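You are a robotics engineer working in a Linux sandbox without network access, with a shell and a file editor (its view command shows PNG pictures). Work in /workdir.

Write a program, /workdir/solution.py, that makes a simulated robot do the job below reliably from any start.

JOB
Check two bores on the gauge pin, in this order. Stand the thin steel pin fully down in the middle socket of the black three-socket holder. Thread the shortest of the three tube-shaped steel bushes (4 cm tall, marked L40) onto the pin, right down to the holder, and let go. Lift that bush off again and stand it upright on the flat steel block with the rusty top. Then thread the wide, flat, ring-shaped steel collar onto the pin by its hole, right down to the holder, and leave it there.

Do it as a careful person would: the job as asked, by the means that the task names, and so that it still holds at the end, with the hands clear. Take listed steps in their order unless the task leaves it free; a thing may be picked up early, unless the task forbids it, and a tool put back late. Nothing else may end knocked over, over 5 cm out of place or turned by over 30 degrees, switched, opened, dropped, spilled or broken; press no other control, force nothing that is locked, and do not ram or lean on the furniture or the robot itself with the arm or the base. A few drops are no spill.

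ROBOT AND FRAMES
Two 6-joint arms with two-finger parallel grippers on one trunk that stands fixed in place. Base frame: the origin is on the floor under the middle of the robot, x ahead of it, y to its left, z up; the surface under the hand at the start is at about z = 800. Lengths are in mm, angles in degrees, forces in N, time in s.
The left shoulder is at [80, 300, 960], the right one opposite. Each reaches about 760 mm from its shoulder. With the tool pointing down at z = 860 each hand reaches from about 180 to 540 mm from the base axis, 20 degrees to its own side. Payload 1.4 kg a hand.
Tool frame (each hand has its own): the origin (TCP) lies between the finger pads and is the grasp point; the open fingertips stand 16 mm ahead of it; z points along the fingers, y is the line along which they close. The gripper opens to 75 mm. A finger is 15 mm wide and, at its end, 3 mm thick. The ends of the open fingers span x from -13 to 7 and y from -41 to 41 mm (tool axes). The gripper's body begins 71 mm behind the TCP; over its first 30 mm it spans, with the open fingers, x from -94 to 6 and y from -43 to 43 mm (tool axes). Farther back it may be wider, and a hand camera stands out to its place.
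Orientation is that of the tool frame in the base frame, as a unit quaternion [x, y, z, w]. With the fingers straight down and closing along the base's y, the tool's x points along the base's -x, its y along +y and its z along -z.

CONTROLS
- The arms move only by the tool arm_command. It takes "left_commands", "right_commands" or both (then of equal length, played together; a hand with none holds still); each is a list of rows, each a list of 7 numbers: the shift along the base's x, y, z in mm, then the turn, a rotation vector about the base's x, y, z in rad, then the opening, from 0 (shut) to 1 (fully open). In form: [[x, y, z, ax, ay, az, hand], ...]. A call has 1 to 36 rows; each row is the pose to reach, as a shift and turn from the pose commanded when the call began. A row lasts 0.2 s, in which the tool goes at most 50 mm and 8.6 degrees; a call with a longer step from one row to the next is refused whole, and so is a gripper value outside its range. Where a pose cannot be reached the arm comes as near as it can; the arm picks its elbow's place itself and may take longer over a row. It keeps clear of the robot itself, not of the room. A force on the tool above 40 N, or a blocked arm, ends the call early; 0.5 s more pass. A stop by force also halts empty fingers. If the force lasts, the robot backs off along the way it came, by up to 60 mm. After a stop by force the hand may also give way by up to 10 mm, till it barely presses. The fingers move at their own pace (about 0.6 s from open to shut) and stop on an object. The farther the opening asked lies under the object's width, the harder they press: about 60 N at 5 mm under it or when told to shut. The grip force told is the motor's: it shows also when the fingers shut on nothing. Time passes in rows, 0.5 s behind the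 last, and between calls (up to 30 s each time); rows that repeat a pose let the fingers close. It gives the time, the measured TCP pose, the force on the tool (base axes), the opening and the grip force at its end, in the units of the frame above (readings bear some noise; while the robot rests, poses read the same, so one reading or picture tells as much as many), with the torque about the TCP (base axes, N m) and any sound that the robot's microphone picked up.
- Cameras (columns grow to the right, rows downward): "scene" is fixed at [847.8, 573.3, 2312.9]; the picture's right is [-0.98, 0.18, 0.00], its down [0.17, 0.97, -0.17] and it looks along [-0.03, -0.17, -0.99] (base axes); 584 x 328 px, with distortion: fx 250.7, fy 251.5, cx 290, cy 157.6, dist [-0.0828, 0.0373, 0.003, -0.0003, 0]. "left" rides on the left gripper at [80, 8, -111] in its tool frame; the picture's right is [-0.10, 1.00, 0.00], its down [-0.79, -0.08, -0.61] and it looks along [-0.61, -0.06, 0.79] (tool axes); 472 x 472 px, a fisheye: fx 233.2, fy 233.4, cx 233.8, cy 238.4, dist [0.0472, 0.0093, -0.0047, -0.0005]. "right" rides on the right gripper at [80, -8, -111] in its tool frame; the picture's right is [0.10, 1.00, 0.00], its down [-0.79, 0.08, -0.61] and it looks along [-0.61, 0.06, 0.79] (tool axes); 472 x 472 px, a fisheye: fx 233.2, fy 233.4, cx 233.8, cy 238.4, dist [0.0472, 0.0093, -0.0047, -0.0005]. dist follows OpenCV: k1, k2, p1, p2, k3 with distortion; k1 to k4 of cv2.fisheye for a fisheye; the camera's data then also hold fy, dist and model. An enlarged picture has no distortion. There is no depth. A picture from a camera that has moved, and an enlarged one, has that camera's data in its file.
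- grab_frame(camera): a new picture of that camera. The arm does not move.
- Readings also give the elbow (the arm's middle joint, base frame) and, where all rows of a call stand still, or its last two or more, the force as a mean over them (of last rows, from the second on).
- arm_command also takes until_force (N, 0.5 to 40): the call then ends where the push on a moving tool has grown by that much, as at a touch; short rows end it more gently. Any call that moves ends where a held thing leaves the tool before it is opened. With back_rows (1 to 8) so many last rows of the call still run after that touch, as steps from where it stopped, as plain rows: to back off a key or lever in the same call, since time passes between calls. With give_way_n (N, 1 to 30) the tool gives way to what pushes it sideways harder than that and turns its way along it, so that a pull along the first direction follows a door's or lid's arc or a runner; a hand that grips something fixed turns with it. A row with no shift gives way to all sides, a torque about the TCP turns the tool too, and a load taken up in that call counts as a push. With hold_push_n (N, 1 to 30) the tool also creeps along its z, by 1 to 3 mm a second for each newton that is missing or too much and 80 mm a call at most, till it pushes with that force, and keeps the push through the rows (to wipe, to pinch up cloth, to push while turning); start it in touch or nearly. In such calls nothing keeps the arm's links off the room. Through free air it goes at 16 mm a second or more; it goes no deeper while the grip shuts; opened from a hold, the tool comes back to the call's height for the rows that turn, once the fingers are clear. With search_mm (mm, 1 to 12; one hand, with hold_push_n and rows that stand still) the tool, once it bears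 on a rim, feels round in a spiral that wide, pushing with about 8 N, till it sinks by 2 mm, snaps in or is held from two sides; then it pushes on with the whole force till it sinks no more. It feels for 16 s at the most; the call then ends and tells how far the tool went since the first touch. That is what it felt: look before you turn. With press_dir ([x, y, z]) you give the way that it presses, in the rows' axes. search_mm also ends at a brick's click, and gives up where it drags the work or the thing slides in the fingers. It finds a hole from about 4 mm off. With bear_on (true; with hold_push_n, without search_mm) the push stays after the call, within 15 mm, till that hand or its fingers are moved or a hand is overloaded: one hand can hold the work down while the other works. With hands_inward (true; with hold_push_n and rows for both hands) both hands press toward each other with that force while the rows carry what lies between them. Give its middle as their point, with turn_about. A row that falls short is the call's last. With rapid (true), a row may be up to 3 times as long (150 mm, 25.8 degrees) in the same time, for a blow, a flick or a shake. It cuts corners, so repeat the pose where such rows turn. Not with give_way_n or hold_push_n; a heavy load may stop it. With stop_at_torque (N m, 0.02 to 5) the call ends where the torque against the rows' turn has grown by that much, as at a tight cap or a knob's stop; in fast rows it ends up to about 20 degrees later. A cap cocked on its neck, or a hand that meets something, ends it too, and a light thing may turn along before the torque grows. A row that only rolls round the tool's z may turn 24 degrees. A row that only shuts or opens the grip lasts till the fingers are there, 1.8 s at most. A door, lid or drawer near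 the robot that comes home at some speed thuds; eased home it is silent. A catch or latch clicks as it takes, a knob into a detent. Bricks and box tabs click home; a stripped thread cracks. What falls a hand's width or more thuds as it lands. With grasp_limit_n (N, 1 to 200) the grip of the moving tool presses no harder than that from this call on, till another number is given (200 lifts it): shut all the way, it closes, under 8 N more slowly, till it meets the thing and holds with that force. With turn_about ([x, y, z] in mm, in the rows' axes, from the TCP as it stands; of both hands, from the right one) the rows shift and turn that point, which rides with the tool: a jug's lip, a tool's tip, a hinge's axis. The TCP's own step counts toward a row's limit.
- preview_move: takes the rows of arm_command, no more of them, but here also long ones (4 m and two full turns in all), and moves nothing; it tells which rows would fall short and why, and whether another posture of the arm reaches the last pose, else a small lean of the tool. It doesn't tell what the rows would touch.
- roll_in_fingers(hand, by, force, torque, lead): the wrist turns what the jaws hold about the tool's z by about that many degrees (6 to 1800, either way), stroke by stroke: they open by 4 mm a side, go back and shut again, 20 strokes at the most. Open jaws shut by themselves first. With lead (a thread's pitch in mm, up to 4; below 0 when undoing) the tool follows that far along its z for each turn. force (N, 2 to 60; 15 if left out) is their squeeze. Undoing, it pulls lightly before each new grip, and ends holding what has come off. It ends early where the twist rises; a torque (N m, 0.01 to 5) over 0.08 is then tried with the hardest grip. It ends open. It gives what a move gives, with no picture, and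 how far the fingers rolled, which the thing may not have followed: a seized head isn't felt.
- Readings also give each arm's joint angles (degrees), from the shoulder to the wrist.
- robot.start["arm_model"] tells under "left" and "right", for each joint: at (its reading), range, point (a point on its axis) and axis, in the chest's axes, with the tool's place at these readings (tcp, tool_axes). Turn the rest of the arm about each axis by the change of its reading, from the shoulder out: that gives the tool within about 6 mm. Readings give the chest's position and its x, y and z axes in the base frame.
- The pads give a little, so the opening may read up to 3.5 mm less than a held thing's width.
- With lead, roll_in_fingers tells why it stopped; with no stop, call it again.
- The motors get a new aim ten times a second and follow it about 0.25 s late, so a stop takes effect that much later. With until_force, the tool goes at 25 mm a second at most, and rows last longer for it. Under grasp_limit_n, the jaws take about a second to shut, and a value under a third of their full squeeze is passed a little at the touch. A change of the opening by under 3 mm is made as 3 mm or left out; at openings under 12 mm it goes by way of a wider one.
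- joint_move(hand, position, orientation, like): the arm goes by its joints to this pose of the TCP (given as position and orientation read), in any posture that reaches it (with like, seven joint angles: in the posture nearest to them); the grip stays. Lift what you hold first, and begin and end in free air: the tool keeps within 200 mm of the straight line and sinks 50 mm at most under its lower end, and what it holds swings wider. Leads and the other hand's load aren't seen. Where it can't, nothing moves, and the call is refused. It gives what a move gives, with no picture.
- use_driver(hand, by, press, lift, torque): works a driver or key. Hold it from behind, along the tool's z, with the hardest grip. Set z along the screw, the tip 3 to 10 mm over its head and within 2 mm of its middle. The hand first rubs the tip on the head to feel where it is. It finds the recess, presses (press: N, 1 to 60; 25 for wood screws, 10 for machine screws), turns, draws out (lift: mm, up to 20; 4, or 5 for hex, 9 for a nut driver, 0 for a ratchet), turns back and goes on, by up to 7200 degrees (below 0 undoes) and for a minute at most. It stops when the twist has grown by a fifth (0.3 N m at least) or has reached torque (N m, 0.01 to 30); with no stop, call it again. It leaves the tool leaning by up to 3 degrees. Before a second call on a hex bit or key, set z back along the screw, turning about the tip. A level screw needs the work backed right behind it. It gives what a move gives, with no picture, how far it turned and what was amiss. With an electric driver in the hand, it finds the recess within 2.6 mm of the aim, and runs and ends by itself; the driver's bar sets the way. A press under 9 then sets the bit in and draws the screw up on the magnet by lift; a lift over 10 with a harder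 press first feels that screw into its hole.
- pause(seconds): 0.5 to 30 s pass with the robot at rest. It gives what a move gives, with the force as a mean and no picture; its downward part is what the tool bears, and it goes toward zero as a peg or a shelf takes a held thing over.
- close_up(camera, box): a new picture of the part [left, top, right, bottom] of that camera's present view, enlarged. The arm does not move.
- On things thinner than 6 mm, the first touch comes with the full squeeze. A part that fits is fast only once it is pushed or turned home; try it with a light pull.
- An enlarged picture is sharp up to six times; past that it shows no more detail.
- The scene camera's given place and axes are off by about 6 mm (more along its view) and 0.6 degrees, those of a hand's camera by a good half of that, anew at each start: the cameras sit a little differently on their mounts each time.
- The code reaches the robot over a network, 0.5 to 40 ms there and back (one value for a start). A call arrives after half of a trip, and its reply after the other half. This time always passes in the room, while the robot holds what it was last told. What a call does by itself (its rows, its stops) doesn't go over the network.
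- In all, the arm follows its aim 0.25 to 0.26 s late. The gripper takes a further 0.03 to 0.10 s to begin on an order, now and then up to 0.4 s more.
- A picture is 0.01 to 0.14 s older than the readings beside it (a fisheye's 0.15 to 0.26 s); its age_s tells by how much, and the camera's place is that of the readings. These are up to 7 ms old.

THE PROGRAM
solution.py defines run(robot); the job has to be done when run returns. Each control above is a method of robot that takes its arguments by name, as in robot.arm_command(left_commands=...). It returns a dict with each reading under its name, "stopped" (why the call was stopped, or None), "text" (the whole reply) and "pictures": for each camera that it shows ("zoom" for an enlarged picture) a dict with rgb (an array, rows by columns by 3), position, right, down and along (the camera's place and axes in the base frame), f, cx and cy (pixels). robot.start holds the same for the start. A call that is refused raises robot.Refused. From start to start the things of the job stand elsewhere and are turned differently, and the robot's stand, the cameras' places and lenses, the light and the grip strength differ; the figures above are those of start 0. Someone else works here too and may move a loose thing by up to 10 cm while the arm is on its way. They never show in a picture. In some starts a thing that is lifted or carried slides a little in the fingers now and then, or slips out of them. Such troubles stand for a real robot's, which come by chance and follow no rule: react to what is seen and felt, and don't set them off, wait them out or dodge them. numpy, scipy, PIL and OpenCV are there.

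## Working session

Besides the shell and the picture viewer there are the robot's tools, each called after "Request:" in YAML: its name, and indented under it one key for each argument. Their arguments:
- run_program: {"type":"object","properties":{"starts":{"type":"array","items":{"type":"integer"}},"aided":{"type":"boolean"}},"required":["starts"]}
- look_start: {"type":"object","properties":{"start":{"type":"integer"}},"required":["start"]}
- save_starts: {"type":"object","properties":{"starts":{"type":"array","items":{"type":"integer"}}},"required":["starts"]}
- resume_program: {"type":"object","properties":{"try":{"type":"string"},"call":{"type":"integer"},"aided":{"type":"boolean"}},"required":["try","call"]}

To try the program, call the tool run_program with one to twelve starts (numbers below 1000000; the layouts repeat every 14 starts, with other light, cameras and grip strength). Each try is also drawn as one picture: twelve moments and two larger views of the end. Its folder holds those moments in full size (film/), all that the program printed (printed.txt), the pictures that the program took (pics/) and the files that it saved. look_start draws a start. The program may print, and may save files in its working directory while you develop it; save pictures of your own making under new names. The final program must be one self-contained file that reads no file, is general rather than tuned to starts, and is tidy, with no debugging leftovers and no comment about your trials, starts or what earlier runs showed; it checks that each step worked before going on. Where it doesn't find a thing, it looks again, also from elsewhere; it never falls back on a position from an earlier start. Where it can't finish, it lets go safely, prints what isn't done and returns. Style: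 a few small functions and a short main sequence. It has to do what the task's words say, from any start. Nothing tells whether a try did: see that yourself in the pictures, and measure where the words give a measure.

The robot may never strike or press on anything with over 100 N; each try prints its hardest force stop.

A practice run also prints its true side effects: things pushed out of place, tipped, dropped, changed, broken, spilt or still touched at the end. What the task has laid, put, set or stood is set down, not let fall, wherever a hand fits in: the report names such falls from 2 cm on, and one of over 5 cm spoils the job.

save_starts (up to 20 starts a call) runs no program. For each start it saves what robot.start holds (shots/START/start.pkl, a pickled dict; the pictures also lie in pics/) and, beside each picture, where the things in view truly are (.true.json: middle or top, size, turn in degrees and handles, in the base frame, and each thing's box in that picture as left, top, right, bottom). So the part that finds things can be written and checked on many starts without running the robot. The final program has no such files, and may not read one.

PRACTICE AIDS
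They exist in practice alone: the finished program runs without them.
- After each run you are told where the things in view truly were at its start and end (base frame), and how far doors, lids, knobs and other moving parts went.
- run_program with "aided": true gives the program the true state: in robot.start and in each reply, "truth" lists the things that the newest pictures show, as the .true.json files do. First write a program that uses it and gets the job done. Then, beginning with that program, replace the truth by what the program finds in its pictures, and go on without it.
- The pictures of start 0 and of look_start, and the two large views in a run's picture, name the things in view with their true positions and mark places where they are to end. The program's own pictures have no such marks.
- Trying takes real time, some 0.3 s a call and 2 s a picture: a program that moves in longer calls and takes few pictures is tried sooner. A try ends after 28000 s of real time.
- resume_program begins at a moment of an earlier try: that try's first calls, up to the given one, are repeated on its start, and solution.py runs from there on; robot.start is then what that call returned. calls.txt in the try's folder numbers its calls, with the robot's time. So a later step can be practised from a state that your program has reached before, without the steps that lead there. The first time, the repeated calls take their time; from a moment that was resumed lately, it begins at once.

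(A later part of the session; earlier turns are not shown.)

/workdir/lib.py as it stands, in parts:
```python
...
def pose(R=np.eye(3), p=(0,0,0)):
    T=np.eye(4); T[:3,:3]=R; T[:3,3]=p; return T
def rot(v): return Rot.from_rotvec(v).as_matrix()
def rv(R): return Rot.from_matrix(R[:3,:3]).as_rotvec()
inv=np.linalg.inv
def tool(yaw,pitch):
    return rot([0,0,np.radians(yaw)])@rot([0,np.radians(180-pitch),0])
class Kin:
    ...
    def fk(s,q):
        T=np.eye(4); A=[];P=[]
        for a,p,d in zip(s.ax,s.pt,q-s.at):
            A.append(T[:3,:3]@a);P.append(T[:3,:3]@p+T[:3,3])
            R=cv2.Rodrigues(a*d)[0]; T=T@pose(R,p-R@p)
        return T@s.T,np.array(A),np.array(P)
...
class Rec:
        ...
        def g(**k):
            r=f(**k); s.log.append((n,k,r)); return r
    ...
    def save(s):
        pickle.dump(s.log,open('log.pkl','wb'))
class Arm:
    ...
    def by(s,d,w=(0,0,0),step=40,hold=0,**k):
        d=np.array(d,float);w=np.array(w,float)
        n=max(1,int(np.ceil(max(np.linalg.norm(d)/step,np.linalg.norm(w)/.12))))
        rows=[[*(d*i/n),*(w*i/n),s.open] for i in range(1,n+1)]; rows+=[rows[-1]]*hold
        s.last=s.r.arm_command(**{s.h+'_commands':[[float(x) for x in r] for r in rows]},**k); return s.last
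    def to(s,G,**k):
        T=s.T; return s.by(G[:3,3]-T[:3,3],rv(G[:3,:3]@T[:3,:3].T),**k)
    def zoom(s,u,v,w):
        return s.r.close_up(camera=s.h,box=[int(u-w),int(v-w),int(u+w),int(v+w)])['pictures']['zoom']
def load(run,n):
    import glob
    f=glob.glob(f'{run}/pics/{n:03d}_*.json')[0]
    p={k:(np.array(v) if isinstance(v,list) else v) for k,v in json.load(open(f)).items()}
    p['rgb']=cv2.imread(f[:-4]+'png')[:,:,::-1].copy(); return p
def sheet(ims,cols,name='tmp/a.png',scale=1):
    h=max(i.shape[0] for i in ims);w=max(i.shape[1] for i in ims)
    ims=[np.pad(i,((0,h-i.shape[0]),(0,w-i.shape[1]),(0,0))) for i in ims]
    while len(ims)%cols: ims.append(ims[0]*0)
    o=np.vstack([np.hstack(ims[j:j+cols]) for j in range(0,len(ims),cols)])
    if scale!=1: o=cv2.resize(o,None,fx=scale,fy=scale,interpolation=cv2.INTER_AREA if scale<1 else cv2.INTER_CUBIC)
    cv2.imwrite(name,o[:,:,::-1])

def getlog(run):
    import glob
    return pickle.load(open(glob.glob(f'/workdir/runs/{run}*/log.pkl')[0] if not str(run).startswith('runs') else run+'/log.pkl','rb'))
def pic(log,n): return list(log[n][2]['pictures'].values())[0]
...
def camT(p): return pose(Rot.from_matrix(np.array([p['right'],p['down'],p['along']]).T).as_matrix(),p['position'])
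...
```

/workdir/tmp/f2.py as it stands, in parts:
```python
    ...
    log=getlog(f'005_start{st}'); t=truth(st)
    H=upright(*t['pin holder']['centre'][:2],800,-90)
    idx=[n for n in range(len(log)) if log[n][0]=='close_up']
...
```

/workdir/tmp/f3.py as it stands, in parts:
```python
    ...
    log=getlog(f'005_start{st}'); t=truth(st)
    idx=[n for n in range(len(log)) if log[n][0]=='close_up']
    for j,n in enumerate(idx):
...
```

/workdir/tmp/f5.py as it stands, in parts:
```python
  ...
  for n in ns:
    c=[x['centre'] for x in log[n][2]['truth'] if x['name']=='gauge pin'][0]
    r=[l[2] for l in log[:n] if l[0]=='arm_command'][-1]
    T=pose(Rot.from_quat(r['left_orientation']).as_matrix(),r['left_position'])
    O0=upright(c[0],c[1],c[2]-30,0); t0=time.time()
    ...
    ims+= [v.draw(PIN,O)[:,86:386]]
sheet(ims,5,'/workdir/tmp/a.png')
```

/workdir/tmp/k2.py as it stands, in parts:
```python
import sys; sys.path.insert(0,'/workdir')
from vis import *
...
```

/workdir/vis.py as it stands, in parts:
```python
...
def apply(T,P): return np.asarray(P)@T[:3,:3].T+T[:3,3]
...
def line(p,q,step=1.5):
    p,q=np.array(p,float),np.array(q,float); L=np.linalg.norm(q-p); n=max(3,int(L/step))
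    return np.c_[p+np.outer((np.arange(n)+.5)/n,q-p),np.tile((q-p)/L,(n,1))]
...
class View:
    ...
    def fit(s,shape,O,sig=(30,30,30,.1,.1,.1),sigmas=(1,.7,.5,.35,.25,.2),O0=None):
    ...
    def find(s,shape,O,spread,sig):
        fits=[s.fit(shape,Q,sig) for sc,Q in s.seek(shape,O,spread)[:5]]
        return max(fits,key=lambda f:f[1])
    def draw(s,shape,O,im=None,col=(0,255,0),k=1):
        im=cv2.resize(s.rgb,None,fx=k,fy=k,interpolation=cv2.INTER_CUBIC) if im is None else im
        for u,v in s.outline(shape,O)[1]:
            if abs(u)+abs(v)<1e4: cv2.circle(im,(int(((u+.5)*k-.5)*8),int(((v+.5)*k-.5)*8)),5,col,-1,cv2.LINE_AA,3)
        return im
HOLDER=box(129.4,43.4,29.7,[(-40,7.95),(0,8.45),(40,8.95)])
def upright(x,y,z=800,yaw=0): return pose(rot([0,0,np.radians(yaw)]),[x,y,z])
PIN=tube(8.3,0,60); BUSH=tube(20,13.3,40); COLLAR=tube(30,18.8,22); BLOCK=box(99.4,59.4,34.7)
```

```bash
cd /workdir; cat > tmp/f6.py <<'EOF'
import sys; sys.path.insert(0,'/workdir')
from vis import *
log=getlog('007_start5'); ims=[]
z=np.array([-17.16,.09,0])/57.3; z[2]=-np.sqrt(1-z@z); x=np.cross([0,1,0],z); x/=np.linalg.norm(x)
I0=pose(np.array([x,np.cross(z,x),z]).T,[18.3,.34,40.6])
for n in range(len(log)):
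    if log[n][0]!='close_up': continue
    r=[l[2] for l in log[:n] if l[0]!='close_up'][-1]
    T=pose(Rot.from_quat(r['left_orientation']).as_matrix(),r['left_position'])
    v=View(pic(log,n)); O,q,C=v.fit(PIN,T@I0,(1,.5,1,.01,.01,.01)); I=inv(T)@O
    O2,q2,C=v.find(PIN,T@I0,.05,(20,20,20,.06,.06,.01)); I2=inv(T)@O2
    print(n,round(q,2),I[:3,3],np.degrees(I[:2,2]),round(q2,2),I2[:3,3],np.degrees(I2[:2,2]))
    ims.append(v.draw(PIN,O,v.draw(PIN,O2,col=(255,0,0)))[:,66:406])
sheet(ims[:5],5,'/workdir/tmp/a.png')
EOF
cd tmp; python3 f6.py
```

```text
1 0.63 [18.48  0.71 40.99] [-17.47   0.27] 0.63 [18.41  0.68 41.41] [-17.77   0.3 ]
3 0.65 [18.52  0.72 41.14] [-17.57   0.35] 0.66 [18.48  0.7  41.39] [-17.78   0.37]
5 0.53 [18.97  0.4  41.15] [-17.63   0.21] 0.54 [18.89  0.39 41.61] [-17.98   0.24]
7 0.61 [18.47  0.84 40.73] [-17.43   0.16] 0.61 [18.53  0.85 40.69] [-17.47   0.15]
9 0.55 [18.36  0.95 40.82] [-17.42   0.16] 0.47 [ 9.29  1.11 47.86] [-13.76  -0.95]
11 0.49 [18.84 -0.09 40.37] [-17.63   0.76] 0.49 [13.52  0.45 48.1 ] [-20.46  -0.89]
13 0.42 [18.64  0.13 40.72] [-17.72   0.95] 0.51 [15.42  1.03 46.94] [-22.    -1.07]
15 0.1 [18.03  0.66 40.45] [-17.08   0.25] 0.17 [15.08 -7.17 31.45] [-16.11   2.55]
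```

View /workdir/tmp/a.png

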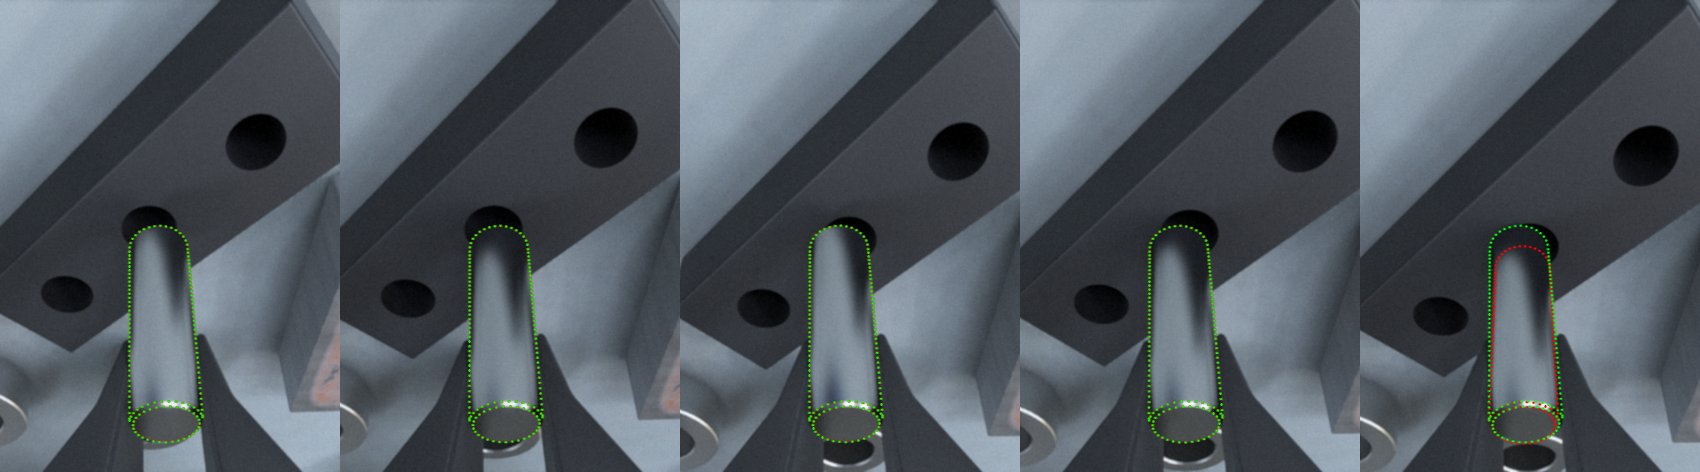

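```bash
cd /workdir; cat > solution.py <<'EOF'
import sys; sys.path.insert(0,'/workdir')
from vis import *
def run(robot):
    R=Rec(robot); R.start=robot.pause(seconds=.5); A=Arm(R,'left'); A.open=0
    def pin():
        t={x['name']:x for x in A.last['truth']}
        return np.array(t['gauge pin']['centre'])-t['pin holder']['centre'],t['gauge pin']['tilt'],t['pin holder']['centre'][:2]
    def path(Ts):
        T0=Ts[0]; rows=[[*(T[:3,3]-T0[:3,3]),*rv(T[:3,:3]@T0[:3,:3].T),A.open] for T in Ts[1:]]
        A.last=R.arm_command(left_commands=[[float(x) for x in r] for r in rows])
    H=upright(380,46,800,-90)
    z=np.array([-17.16,.09,0])/57.3; z[2]=-np.sqrt(1-z@z); x=np.cross([0,1,0],z); x/=np.linalg.norm(x)
    I=pose(np.array([x,np.cross(z,x),z]).T,[18.3,.34,40.6])
    for sgn,ox,oy in [(1,0,0),(-1,0,0),(1,0,2),(-1,0,2),(1,2,-2),(-1,2,-2),(1,-2,-2),(-1,-2,-2)]:
        def goal(x,y,z,tilt):
            up=H[:3,2]; fx=(A.T@I)[:3,0]; yy=np.cross(up,H[:3,:3]@rot([0,0,np.radians(90-38)])[:,0]); F=pose(np.array([np.cross(yy,up),yy,up]).T,apply(H,[0,0,30]))
            return F@pose(rot([0,np.radians(tilt*sgn),0]),[x*sgn,y,z])@inv(I)
        for i in range(3):
            if i<2:
                v=View(A.zoom(236,180,85)); H,q,C=v.find(HOLDER,H,.1,(20,20,20,.06,.06,.06))
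                P,q2,C=v.fit(PIN,A.T@I,(1,.5,1,.01,.01,.01))
            A.to(goal(-3.5+ox,oy,8,12))
        print(sgn,ox,oy,'q',round(q,2),round(q2,2),(inv(I)@inv(A.T)@P)[:3,3]*0,(A.T@I)[:3,3]-(goal(-3.5+ox,oy,8,12)@I)[:3,3],pin())
        path([goal(-3.5,0,z,12) for z in np.linspace(8,-8,7)]); print('   down',pin(),A.last['left_force'])
        path([goal(x,0,-8,12) for x in np.linspace(-3.5,6,5)]); print('   side',pin(),A.last['left_force'])
        path([goal(6-6*k,0,-8-4*k,12-12*k) for k in np.linspace(0,1,9)]); print('   up  ',pin(),A.last['left_force'])
        path([goal(0,0,-12-20*k,0) for k in np.linspace(0,1,9)]); print('   in  ',pin(),A.last['left_force'])
        path([goal(0,0,-32+50*k,0) for k in np.linspace(0,1,9)]); print('   out ',pin(),A.last['left_force'])
    R.save()
EOF
```

```text
(no output)
```

Request:
resume_program:
  try: "runs/006_start5"
  call: 110
  aided: true

```text
start 5: the program ran to its end; ended at 183 s after 81 calls; force stops 0; side effects: pin is still touched; picture: runs/009_start5/film.png
truly, at the start (base frame, mm): gauge pin middle [471.0, 229.0, 830.0], turned 108.0 degrees; middle pin socket top [380.0, 46.0, 806.0], turned -90.0 degrees; steel bush middle [456.0, -27.0, 820.0], turned 50.0 degrees; front middle pallet nest top [1423.0, 815.0, 820.0], turned -90.0 degrees; flat steel block middle [483.0, 77.0, 817.0], turned -44.0 degrees; steel collar middle [404.0, -105.0, 811.0], turned 5.0 degrees; steel bush middle [565.0, -259.0, 830.0], turned -84.0 degrees; flanged stub middle [565.0, 216.0, 822.0], turned -90.0 degrees; field meter middle [600.0, -389.0, 821.0], turned -90.0 degrees; steel bush middle [600.0, -179.0, 825.0], turned -92.0 degrees; pin holder middle [380.0, 46.0, 815.0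], turned -90.0 degrees; wire brush middle [690.0, -274.0, 820.0], turned -88.0 degrees; demagnetiser switch middle [739.0, -394.0, 836.0], turned to -22.0 degrees (shut -22.0, open 22.0); tare key middle [653.0, 34.0, 850.0], slid to -0.0 (shut 0.0, open 2.0); grease tin middle [690.0, -79.0, 817.0], turned -90.0 degrees; parts scale middle [783.0, 106.0, 834.0], turned -90.0 degrees
truly, at the end (base frame, mm): gauge pin middle [354.0, 70.0, 879.0], turned 69.0 degrees; middle pin socket top [358.0, 65.0, 806.0], turned -91.0 degrees; steel bush middle [456.0, -27.0, 820.0], turned 50.0 degrees; front middle pallet nest top [1423.0, 815.0, 820.0], turned -90.0 degrees; flat steel block middle [483.0, 77.0, 817.0], turned -44.0 degrees; steel collar middle [404.0, -105.0, 811.0], turned 5.0 degrees; pin holder middle [358.0, 65.0, 815.0], turned -91.0 degrees; steel bush middle [565.0, -259.0, 830.0], turned -84.0 degrees; field meter middle [600.0, -389.0, 821.0], turned -90.0 degrees; steel bush middle [600.0, -179.0, 825.0], turned -92.0 degrees; flanged stub middle [565.0, 216.0, 822.0], turned -90.0 degrees; tare key middle [653.0, 34.0, 850.0], slid to -0.0 (shut 0.0, open 2.0); wire brush middle [690.0, -274.0, 820.0], turned -88.0 degrees; grease tin middle [690.0, -79.0, 817.0], turned -90.0 degrees; parts scale middle [783.0, 106.0, 834.0], turned -90.0 degrees
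truly, parts that move: demagnetiser switch turns from -22 (shut) to 22 (open) degrees: -22 at the start, -22 to -22 on the way, -22 at the end; tare key slides from 0 (shut) to 2 (open) mm: -0 at the start, -0 to -0 on the way, -0 at the end
.4, 6.8]
   side (array([ 5., -3., 45.]), 16, [383.0, 44.0]) [-6.3, 4.2, 2.5]
   up   (array([ 1., -1., 45.]), 4, [383.0, 45.0]) [3.4, -3.1, 6.8]
   in   (array([ 2., -2., 37.]), 6, [384.0, 45.0]) [3.1, -1.9, 11.5]
   out  (array([ 4., -3., 56.]), 8, [377.0, 50.0]) [-1.5, 0.8, -2.2]
-1 0 2 q 0.64 0.49 [ 0. -0.  0.] [ 0.18  1.19 -0.47] (array([ 0.,  5., 50.]), 7, [377.0, 50.0])
   down (array([ 4.,  2., 46.]), 9, [377.0, 50.0]) [0.8, -0.5, 2.0]
   side (array([ 3.,  3., 46.]), 10, [377.0, 50.0]) [2.8, -3.1, 0.9]
   up   (array([ 6.,  1., 45.]), 2, [377.0, 50.0]) [-4.8, 3.1, 1.2]
   in   (array([ 7., -1., 45.]), 1, [383.0, 46.0]) [1.5, -0.9, 12.4]
   out  (array([-2.,  7., 59.]), 4, [383.0, 46.0]) [3.4, -1.9, -3.2]
1 2 -2 q 0.78 0.5 [0. 0. 0.] [ 2.18 -0.45  0.8 ] (array([ 2., -4., 50.]), 20, [383.0, 46.0])
   down (array([ 3., -4., 44.]), 19, [383.0, 46.0]) [6.4, -4.2, 5.8]
   side (array([ 6., -5., 43.]), 20, [382.0, 46.0]) [-4.6, 3.9, 1.3]
   up   (array([ 1., -1., 45.]), 8, [382.0, 46.0]) [4.3, -2.6, 6.5]
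   in   (array([ 9., -8., 40.]), 26, [382.0, 46.0]) [3.3, -2.4, 10.2]
   out  (array([ 8., -8., 59.]), 32, [367.0, 57.0]) [-2.1, 1.4, -2.1]
-1 2 -2 q 0.56 0.33 [ 0. -0.  0.] [ 0.06 -0.11 -0.43] (array([-9.,  6., 51.]), 15, [367.0, 57.0])
   down (array([-5.,  4., 46.]), 14, [367.0, 57.0]) [0.2, -1.1, 2.0]
   side (array([-5.,  4., 46.]), 12, [367.0, 57.0]) [3.3, -3.7, -0.2]
   up   (array([-1.,  1., 45.]), 25, [367.0, 57.0]) [-5.7, 4.0, 0.4]
   in   (array([ 6., -5., 42.]), 36, [367.0, 57.0]) [0.0, 0.4, 7.3]
   out  (array([ 0.,  0., 60.]), 42, [359.0, 64.0]) [-0.2, 1.1, -3.9]
1 -2 -2 q 0.7 0.34 [0. 0. 0.] [ 1.75 -1.24  0.57] (array([-6.,  3., 57.]), 57, [359.0, 64.0])
   down (array([-6.,  3., 44.]), 56, [359.0, 64.0]) [0.0, 0.2, -0.2]
   side (array([-1., -1., 39.]), 56, [359.0, 64.0]) [-5.0, 3.5, -0.9]
   up   (array([-5.,  2., 42.]), 44, [359.0, 64.0]) [6.3, -5.5, 2.4]
   in   (array([ 0., -2., 38.]), 57, [359.0, 64.0]) [1.6, -0.9, 6.5]
   out  (array([-14.,   9.,  59.]), 63, [358.0, 65.0]) [0.1, -0.6, -3.6]
-1 -2 -2 q 0.56 0.32 [ 0. -0.  0.] [-0.17  0.63 -0.48] (array([-8.,  5., 56.]), 46, [358.0, 65.0])
   down (array([-6.,  4., 49.]), 45, [358.0, 65.0]) [-0.3, 0.6, 0.8]
   side (array([-16.,  11.,  40.]), 46, [358.0, 65.0]) [3.3, -2.7, -1.1]
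   up   (array([-2.,  4., 44.]), 57, [358.0, 65.0]) [-3.5, 2.8, -1.2]
   in   (array([ 1.,  1., 38.]), 58, [358.0, 65.0]) [0.0, -0.5, 5.9]
   out  (array([-4.,  5., 64.]), 61, [358.0, 65.0]) [-1.4, 2.7, -4.2]
```

```bash
cd /workdir; head -16 runs/009_start5/printed.txt; python3 -c "
from lib import *
log=getlog('009_start5')
for n in range(1,22):
    r=log[n][2]
    if log[n][0]=='arm_command': print(n,r['left_position'],r['left_joint angles'],r['left_gripper_width'],r['left_finger_force'],r['stopped'])
"
```

```text
1 0 0 q 0.78 0.6 [0. 0. 0.] [ 0.7  -0.58  0.46] (array([ 4., -3., 50.]), 14, [380.0, 46.0])
   down (array([ 5., -4., 42.]), 14, [380.0, 46.0]) [4.4, -3.7, 3.0]
   side (array([ 6., -5., 42.]), 15, [380.0, 46.0]) [-4.9, 5.5, 1.7]
   up   (array([ 1., -1., 36.]), 3, [380.0, 46.0]) [2.6, -1.9, 4.9]
   in   (array([ 1., -1., 31.]), 3, [380.0, 46.0]) [2.6, -2.5, 9.4]
   out  (array([ 3., -1., 51.]), 5, [375.0, 48.0]) [0.9, -0.3, -3.6]
-1 0 0 q 0.63 0.67 [ 0. -0.  0.] [-0.13  0.77 -0.26] (array([ 0.,  2., 52.]), 11, [375.0, 48.0])
   down (array([ 3.,  0., 45.]), 13, [375.0, 48.0]) [1.0, 0.3, 0.9]
   side (array([ 2.,  1., 45.]), 14, [375.0, 48.0]) [5.5, -4.1, 0.1]
   up   (array([ 2., -1., 45.]), 1, [376.0, 48.0]) [-7.2, 6.5, 0.9]
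   in   (array([ 2., -1., 45.]), 4, [386.0, 40.0]) [-0.3, 0.6, 9.2]
   out  (array([-5.,  4., 60.]), 1, [382.0, 44.0]) [-4.2, 2.2, -3.8]
1 0 2 q 0.79 0.65 [ 0. -0.  0.] [ 1.37 -1.02  0.34] (array([ 5., -1., 50.]), 15, [382.0, 44.0])
   down (array([ 6., -2., 45.]), 15, [382.0, 44.0]) [6.3, -7.4, 6.8]
   side (array([ 5., -3., 45.]), 16, [383.0, 44.0]) [-6.3, 4.2, 2.5]
   up   (array([ 1., -1., 45.]), 4, [383.0, 45.0]) [3.4, -3.1, 6.8]
2 [395.1, 36.3, 881.0] [38.4, 42.5, 0.0, 68.2, 64.2, 90.1, -1.4] 15.8 51.7 None
4 [392.3, 38.8, 880.4] [38.3, 44.0, 0.0, 65.9, 67.1, 89.9, -1.4] 15.8 51.9 None
5 [391.8, 37.6, 880.8] [38.4, 44.0, 0.0, 65.8, 67.1, 89.9, -1.3] 15.8 51.9 None
6 [393.0, 36.6, 872.2] [38.5, 44.3, 0.0, 67.4, 65.0, 89.9, -1.3] 15.8 52.1 None
7 [393.6, 35.9, 871.5] [38.5, 46.0, 0.0, 64.6, 67.3, 89.9, -1.3] 15.8 52.0 None
8 [386.8, 41.1, 866.8] [38.4, 31.5, 0.0, 89.6, 44.3, 89.7, -1.4] 15.8 51.8 None
9 [387.2, 41.9, 861.2] [38.3, 31.2, 0.0, 91.3, 42.2, 89.7, -1.4] 15.8 51.6 None
10 [384.0, 43.0, 882.4] [38.3, 31.1, 0.0, 86.4, 49.3, 89.4, -1.4] 15.8 52.0 None
12 [379.3, 46.4, 887.6] [38.2, 17.3, 0.0, 107.7, 26.9, 89.0, -1.6] 15.8 52.2 None
14 [377.6, 48.0, 882.4] [38.2, 16.6, 0.0, 110.2, 24.2, 89.1, -1.9] 15.8 51.9 None
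15 [379.0, 48.4, 882.6] [38.4, 16.7, 0.0, 110.2, 24.0, 89.9, -1.9] 15.8 52.1 None
16 [380.9, 47.1, 875.8] [38.4, 16.8, 0.0, 112.3, 20.4, 89.8, -1.9] 15.8 52.2 None
17 [379.8, 48.0, 876.1] [38.4, 15.7, 0.0, 114.1, 18.4, 89.9, -1.9] 15.8 52.2 None
18 [384.1, 44.3, 875.5] [38.5, 26.3, 0.0, 95.9, 38.8, 89.9, -2.1] 15.8 51.8 None
19 [393.0, 37.0, 874.8] [38.5, 26.5, 0.0, 96.3, 35.5, 89.9, -2.0] 15.8 51.3 None
20 [383.0, 44.8, 890.7] [38.5, 26.3, 0.0, 92.0, 44.1, 89.9, -2.1] 15.8 52.1 None
```

```bash
cd /workdir; cat > tmp/k3.py <<'EOF'
import sys; sys.path.insert(0,'/workdir')
from vis import *
for run,h,lim in (('006_start5','left',101),('005_start0','left',999),('005_start5','left',999),('005_start5','right',999),('008_start4','left',999),('003_start0','left',999)):
    try: log=getlog(run)
    except: continue
    s=log[0][2]; K=Kin(s,h)
    C=pose(Rot.from_quat(s[h+'_orientation']).as_matrix(),s[h+'_position']); X=[];M=[];qo=np.radians(s[h+'_joint angles'])[[0,1,3,4,5,6]]
    for n,k,r in log[:lim]:
        if n!='arm_command' or h+'_commands' not in k: continue
        row=np.array(k[h+'_commands'][-1]); C=pose(rot(row[3:6])@C[:3,:3],C[:3,3]+row[:3])
        q=np.radians(r[h+'_joint angles'])[[0,1,3,4,5,6]]
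        T=pose(Rot.from_quat(r[h+'_orientation']).as_matrix(),r[h+'_position'])
        F,A,P=K.fk(q); J=np.vstack([np.cross(A,F[:3,3]-P).T/1000,A.T])
        dq=np.linalg.solve(J,np.r_[(C[:3,3]-T[:3,3])/1000,rv(C[:3,:3]@T[:3,:3].T)])
        if T[2,3]>820: X.append(dq);M.append(q-qo)
        qo=q
    X=np.degrees(X);M=np.degrees(M); print(run,h,len(X))
    for lab,lo,hi in (('small',.15,2),('large',2,999)):
        o=''
        for j in range(6):
            a=X[(M[:,j]>lo)&(M[:,j]<hi),j];b=X[(M[:,j]<-lo)&(M[:,j]>-hi),j]
            f=lambda a:f'{np.median(a):5.2f}~{np.std(a):.2f}' if len(a) else '     -    '
            o+=f' | {f(a)} {f(b)}'
        print('  ',lab,o)
EOF
python3 tmp/k3.py
```

```text
006_start5 left 98
   small  |  0.17~0.03 -0.12~0.11 |  0.62~0.14 -0.62~0.63 |  0.47~0.38 -0.47~0.20 |  0.15~0.07 -0.57~0.36 |  0.24~0.01  0.05~0.00 |  0.04~0.18 -0.24~0.12
   large  |  0.02~0.00 -0.14~0.00 |  0.68~0.00  0.56~0.00 | -0.27~0.00 -0.54~0.00 |  0.22~0.00 -0.28~0.15 |      -          -     |      -          -    
005_start0 left 15
   small  |  0.31~0.02 -0.05~0.00 |  0.53~0.00 -0.67~0.10 |      -          -     |      -      0.52~0.00 |  0.13~0.17  0.15~0.19 |  0.28~0.28  0.22~0.18
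   large  |  0.31~0.10 -0.10~0.30 |  0.67~0.02 -0.67~0.42 |  0.43~0.13 -0.53~0.30 |  0.51~0.30 -0.43~0.30 |  0.49~0.01 -0.15~0.05 |  0.69~0.01 -0.15~0.22
005_start5 left 15
   small  |  0.14~0.06 -0.01~0.26 |  0.30~0.00 -0.57~0.07 |      -          -     |      -          -     |  0.01~0.10 -0.04~0.10 | -0.35~0.27 -0.16~0.11
   large  |  0.13~0.04 -0.20~0.16 |  0.59~0.24 -0.57~0.52 |  0.21~0.44 -0.35~0.28 |  0.20~0.21 -0.38~0.24 |  0.24~0.19 -0.09~0.00 |  0.12~0.20 -0.20~0.02
005_start5 right 15
   small  |  0.13~0.00 -0.27~0.10 |  0.64~0.32 -0.68~0.18 | -0.17~0.00      -     |      -          -     |  0.00~0.01  0.08~0.39 | -0.11~0.11 -0.26~0.00
   large  |  0.21~0.04 -0.20~0.02 |  0.48~0.12 -0.54~0.36 |  0.39~0.22 -0.40~0.25 |  0.18~0.24 -0.22~0.23 |  0.34~0.13 -0.47~0.10 |  0.24~0.06 -0.30~0.11
008_start4 left 29
   small  |  0.15~0.08  0.11~0.00 |  0.50~0.15 -0.69~0.15 |  0.11~0.21 -0.38~0.16 |  0.21~0.10 -0.33~0.35 | -0.20~0.00 -0.11~0.10 |  0.12~0.00  0.10~0.00
   large  |      -      0.18~0.04 |  0.25~0.00 -0.56~0.12 |  0.51~0.30 -0.23~0.30 |  0.28~0.24 -0.39~0.36 |      -     -0.27~0.00 |      -      0.17~0.00
003_start0 left 4
   small  |      -          -     |      -     -1.00~0.00 |      -          -     |      -     -0.47~0.00 |  0.37~0.21 -0.34~0.00 |  0.45~0.00      -    
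   large  |  0.15~0.12 -0.14~0.00 |  0.50~0.69      -     |  0.65~0.00 -0.88~0.63 |  0.58~0.39 -0.23~0.00 |      -          -     |  0.24~0.10 -0.16~0.00
```

```bash
cd /workdir; cat > tmp/g1.py <<'EOF'
import sys; sys.path.insert(0,'/workdir')
from vis import *
def ortho(v,T,fn,ur,vr,k=4):
    a,b=np.meshgrid(np.arange(*ur,1/k),np.arange(*vr,1/k)); P=apply(T,fn(a.ravel(),b.ravel()))
    im=cv2.remap(v.rgb,v.project(P).reshape(*a.shape,2).astype(np.float32),None,cv2.INTER_CUBIC)
    im=(255*(im/255.)**.55).astype(np.uint8)
    for u in range(-200,200,20):
        if ur[0]<=u<ur[1]: cv2.line(im,(int((u-ur[0])*k),0),(int((u-ur[0])*k),9999),(255,255,0),1); cv2.putText(im,str(u),(int((u-ur[0])*k)+2,12),0,.4,(255,0,0))
        if vr[0]<=u<vr[1]: cv2.line(im,(0,int((u-vr[0])*k)),(9999,int((u-vr[0])*k)),(255,255,0),1); cv2.putText(im,str(u),(2,int((u-vr[0])*k)+12),0,.4,(255,0,0))
    return im
r='runs/003_start0'
v=View(load(r,5)); T=pose(tool(0,0),[398,130,932])
a=ortho(v,T,lambda a,b:np.c_[a,a*0-40,b],(-110,110),(-130,40),3)
log=getlog('005_start5'); v=View(pic(log,4)); rr=log[3][2]; T=pose(Rot.from_quat(rr['left_orientation']).as_matrix(),rr['left_position'])
s=log[0][2]; p=s['pictures']['left']; T=pose(Rot.from_quat(s['left_orientation']).as_matrix(),s['left_position'])
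class Fish:
    def __init__(s,p): s.p=p; s.rgb=p['rgb']; s.T=camT(p)
    def project(s,P):
        p=s.p; return cv2.fisheye.projectPoints(apply(inv(s.T),P)[None],np.zeros(3),np.zeros(3),np.array([[p['f'],0,p['cx']],[0,p['fy'],p['cy']],[0,0,1]]),p['dist'])[0][0]
b=ortho(Fish(p),T,lambda a,b:np.c_[a*0+6.5,a,b],(-110,110),(-110,40),3)
sheet([a,b],2)
EOF
python3 tmp/g1.py
```

```text
(no output)
```

View /workdir/tmp/a.png

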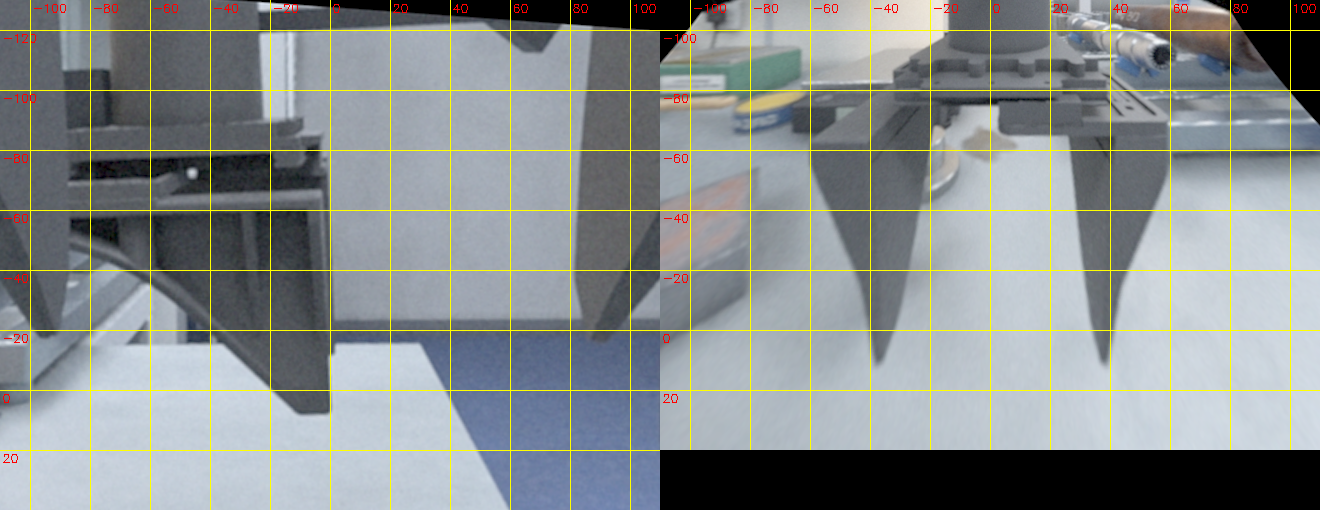

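```bash
cd /workdir; cat > tmp/g2.py <<'EOF'
import sys; sys.path.insert(0,'/workdir')
from vis import *
def front(p,T,k=5):
    a,b=np.meshgrid(np.arange(-70,70,1/k),np.arange(-50,25,1/k)); P=apply(T,np.c_[a.ravel()*0+6.5,a.ravel(),b.ravel()])
    uv=cv2.fisheye.projectPoints(apply(inv(camT(p)),P)[None],np.zeros(3),np.zeros(3),np.array([[p['f'],0,p['cx']],[0,p['fy'],p['cy']],[0,0,1]]),p['dist'])[0][0]
    return cv2.remap(p['rgb'],uv.reshape(*a.shape,2).astype(np.float32),None,cv2.INTER_CUBIC)
for h in ['left','right']:
  out=[];ims=[]
  for i in range(14):
    s=pickle.load(open(f'shots/{i}/start.pkl','rb')); p=s['pictures'][h]
    T=pose(Rot.from_quat(s[h+'_orientation']).as_matrix(),s[h+'_position']); M=inv(T)@camT(p)
    im=front(p,T); g=im.mean(2); m=g<(np.median(g[300:])+np.median(g[100:140,120:150]))/2
    row=[]
    for sl in (slice(100,260),slice(440,600)):
        mm=m[:,sl]; z=np.nonzero(mm.any(1))[0].max(); y=np.nonzero(mm[z-10])[0].mean()+sl.start
        row+=[y/5-70,z/5-50]
    out.append(row); ims.append(im)
    print(h,i,np.array(row),M[:3,3],np.degrees(rv(M)))
  print(np.median(out,0))
  print(inv(T)@camT(p))
EOF
python3 tmp/g2.py; python3 -c "
from lib import *
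log=getlog('008_start4')
print([log[n][2]['left_position'] for n in (9,10,11,12,51,52,93,94,95,96)])"
```

```text
left 0 [-39.9  15.2  33.9  14.8] [  80.73    8.71 -111.27] [-28.36 -31.47  91.84]
left 1 [-41.8  10.6  32.2  10. ] [  80.56    7.21 -111.28] [-28.55 -31.35  91.74]
left 2 [-41.5  19.6  40.1  21.2] [  80.13    7.54 -111.31] [-28.29 -31.32  91.75]
left 3 [-34.1   24.8   29.82  24.8 ] [  79.63    8.05 -111.48] [-28.27 -31.48  91.87]
left 4 [-35.9  11.8  39.9  12.2] [  80.3     7.89 -111.44] [-28.41 -31.38  91.7 ]
left 5 [-37.3  11.4  37.9  11. ] [  79.7     7.63 -111.45] [-28.36 -31.34  91.68]
left 6 [-39.3  12.2  39.4  13.2] [  80.16    7.4  -111.23] [-28.63 -31.31  91.75]
left 7 [-37.7  15.   40.2  15.2] [  80.18    7.81 -111.33] [-28.57 -31.34  91.69]
left 8 [-36.16  24.8     nan  21.8 ] [  80.4     8.39 -111.35] [-28.46 -31.46  91.85]
left 9 [-34.6  10.2  39.6  10.8] [  80.53    8.13 -111.03] [-28.44 -31.42  91.84]
left 10 [-42.   15.4  40.3  15.6] [  80.93    8.41 -111.5 ] [-28.32 -31.44  91.76]
left 11 [-40.7  15.   36.6  13.8] [  80.83    8.55 -111.32] [-28.43 -31.44  91.76]
left 12 [-37.2  14.4  38.8  15. ] [  80.37    8.47 -111.17] [-28.44 -31.31  91.79]
left 13 [-40.2  21.4  42.9  21.6] [  79.96    8.3  -111.27] [-28.53 -31.42  91.82]
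[-38.5  15.    nan  14.9]
[[  -0.1    -0.79   -0.61   79.96]
 [   1.     -0.08   -0.06    8.3 ]
 [  -0.     -0.61    0.79 -111.27]
 [   0.      0.      0.      1.  ]]
right 0 [-42.   17.   36.3  17.6] [  80.36   -7.04 -109.97] [-30.52 -27.69  81.14]
right 1 [-41.6  19.   39.5  18.4] [  81.     -8.21 -109.5 ] [-30.67 -27.69  81.17]
right 2 [-40.5  17.8  37.5  17.8] [  80.73   -8.22 -109.94] [-30.41 -27.62  81.05]
right 3 [-39.1  14.6  39.   15.2] [  79.66   -8.04 -109.67] [-30.56 -27.72  81.16]
right 4 [-40.1  16.4  37.4  16.4] [  80.28   -8.46 -109.61] [-30.59 -27.74  81.06]
right 5 [-39.8  17.8  39.4  18.2] [  79.89   -8.52 -109.49] [-30.52 -27.72  81.02]
right 6 [-38.8  14.2  37.2  13.4] [  79.88   -8.38 -110.1 ] [-30.59 -27.67  81.16]
right 7 [-39.    6.2  34.9   7.4] [  79.66   -7.62 -110.28] [-30.57 -27.74  81.05]
right 8 [-38.3  21.8  41.4  21.6] [  79.72   -7.64 -109.66] [-30.61 -27.64  81.08]
right 9 [-41.3  15.2  43.8  24.8] [  79.75   -7.48 -110.  ] [-30.57 -27.76  81.11]
right 10 [-41.   23.4  41.9  22.8] [  80.89   -6.98 -109.43] [-30.52 -27.79  81.21]
right 11 [-40.7  16.8  38.2  17.8] [  79.62   -7.06 -109.91] [-30.55 -27.67  81.03]
right 12 [-40.5  20.   37.1  21.2] [  79.92   -7.6  -109.98] [-30.51 -27.65  81.01]
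right 13 [-41.2  19.8  40.3  19.8] [  80.01   -8.02 -109.83] [-30.61 -27.81  81.14]
[-40.5  17.4  38.6  18. ]
[[   0.1    -0.79   -0.61   80.01]
 [   1.      0.08    0.06   -8.02]
 [   0.     -0.61    0.79 -109.83]
 [   0.      0.      0.      1.  ]]
[[378.9, 329.2, 815.2], [378.9, 329.2, 815.1], [379.1, 329.3, 814.9], [379.1, 329.7, 814.8], [422.9, 328.8, 814.5], [422.9, 328.9, 814.2], [524.6, 379.9, 812.5], [524.7, 379.7, 812.2], [524.7, 379.5, 812.0], [524.6, 379.5, 811.9]]/workdir/tmp/g2.py:15: RuntimeWarning: Mean of empty slice.
  mm=m[:,sl]; z=np.nonzero(mm.any(1))[0].max(); y=np.nonzero(mm[z-10])[0].mean()+sl.start
numpy/_core/_methods.py:144: RuntimeWarning: invalid value encountered in scalar divide
  ret = ret.dtype.type(ret / rcount)
```

```bash
cd /workdir; cat > solution.py <<'EOF'
import sys; sys.path.insert(0,'/workdir')
from lib import *
def run(robot):
    R=Rec(robot); L=Arm(R,'left'); Q=Arm(R,'right')
    t={x['name']:np.array(x.get('centre',[0,0,0])) for x in robot.start['truth']}
    L.to(pose(tool(0,0),[350,330,900])); L.zoom(236,245,90); Q.zoom(236,245,90)
    L.by([0,0,70]); Q.by([0,0,70])
    L.to(pose(tool(30,0),[210,400,960]))
    Q.to(pose(tool(-30,0),[210,-400,960]))
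    p=robot.start['pictures']['scene']
    A=np.array([p['right'],p['down'],p['along']])
    K=np.array([[p['f'],0,p['cx']],[0,p['fy'],p['cy']],[0,0,1]])
    P=(np.array([[x,y,820.] for x in (270,760) for y in (-430,430)])-p['position'])@A.T
    uv=cv2.projectPoints(P,np.zeros(3),np.zeros(3),K,p['dist'])[0][:,0]
    H,W=p['rgb'].shape[:2]
    lo=np.maximum(uv.min(0),0); hi=np.minimum(uv.max(0),[W,H])
    size=np.array([W,H])*max(1/6,p['f']/1500)
    n=np.ceil((hi-lo-4)/(size-4)).astype(int)
    for u in np.linspace(lo[0],hi[0]-size[0],n[0]):
        for v in np.linspace(lo[1],hi[1]-size[1],n[1]):
            R.close_up(camera='scene',box=[round(u),round(v),round(u+size[0]),round(v+size[1])])
    h=t['pin holder']
    L.to(pose(tool(-10,10),[h[0]+30,h[1]+90,1000]),hold=1); L.zoom(236,130,115)
    R.save()
EOF
```

```text
(no output)
```

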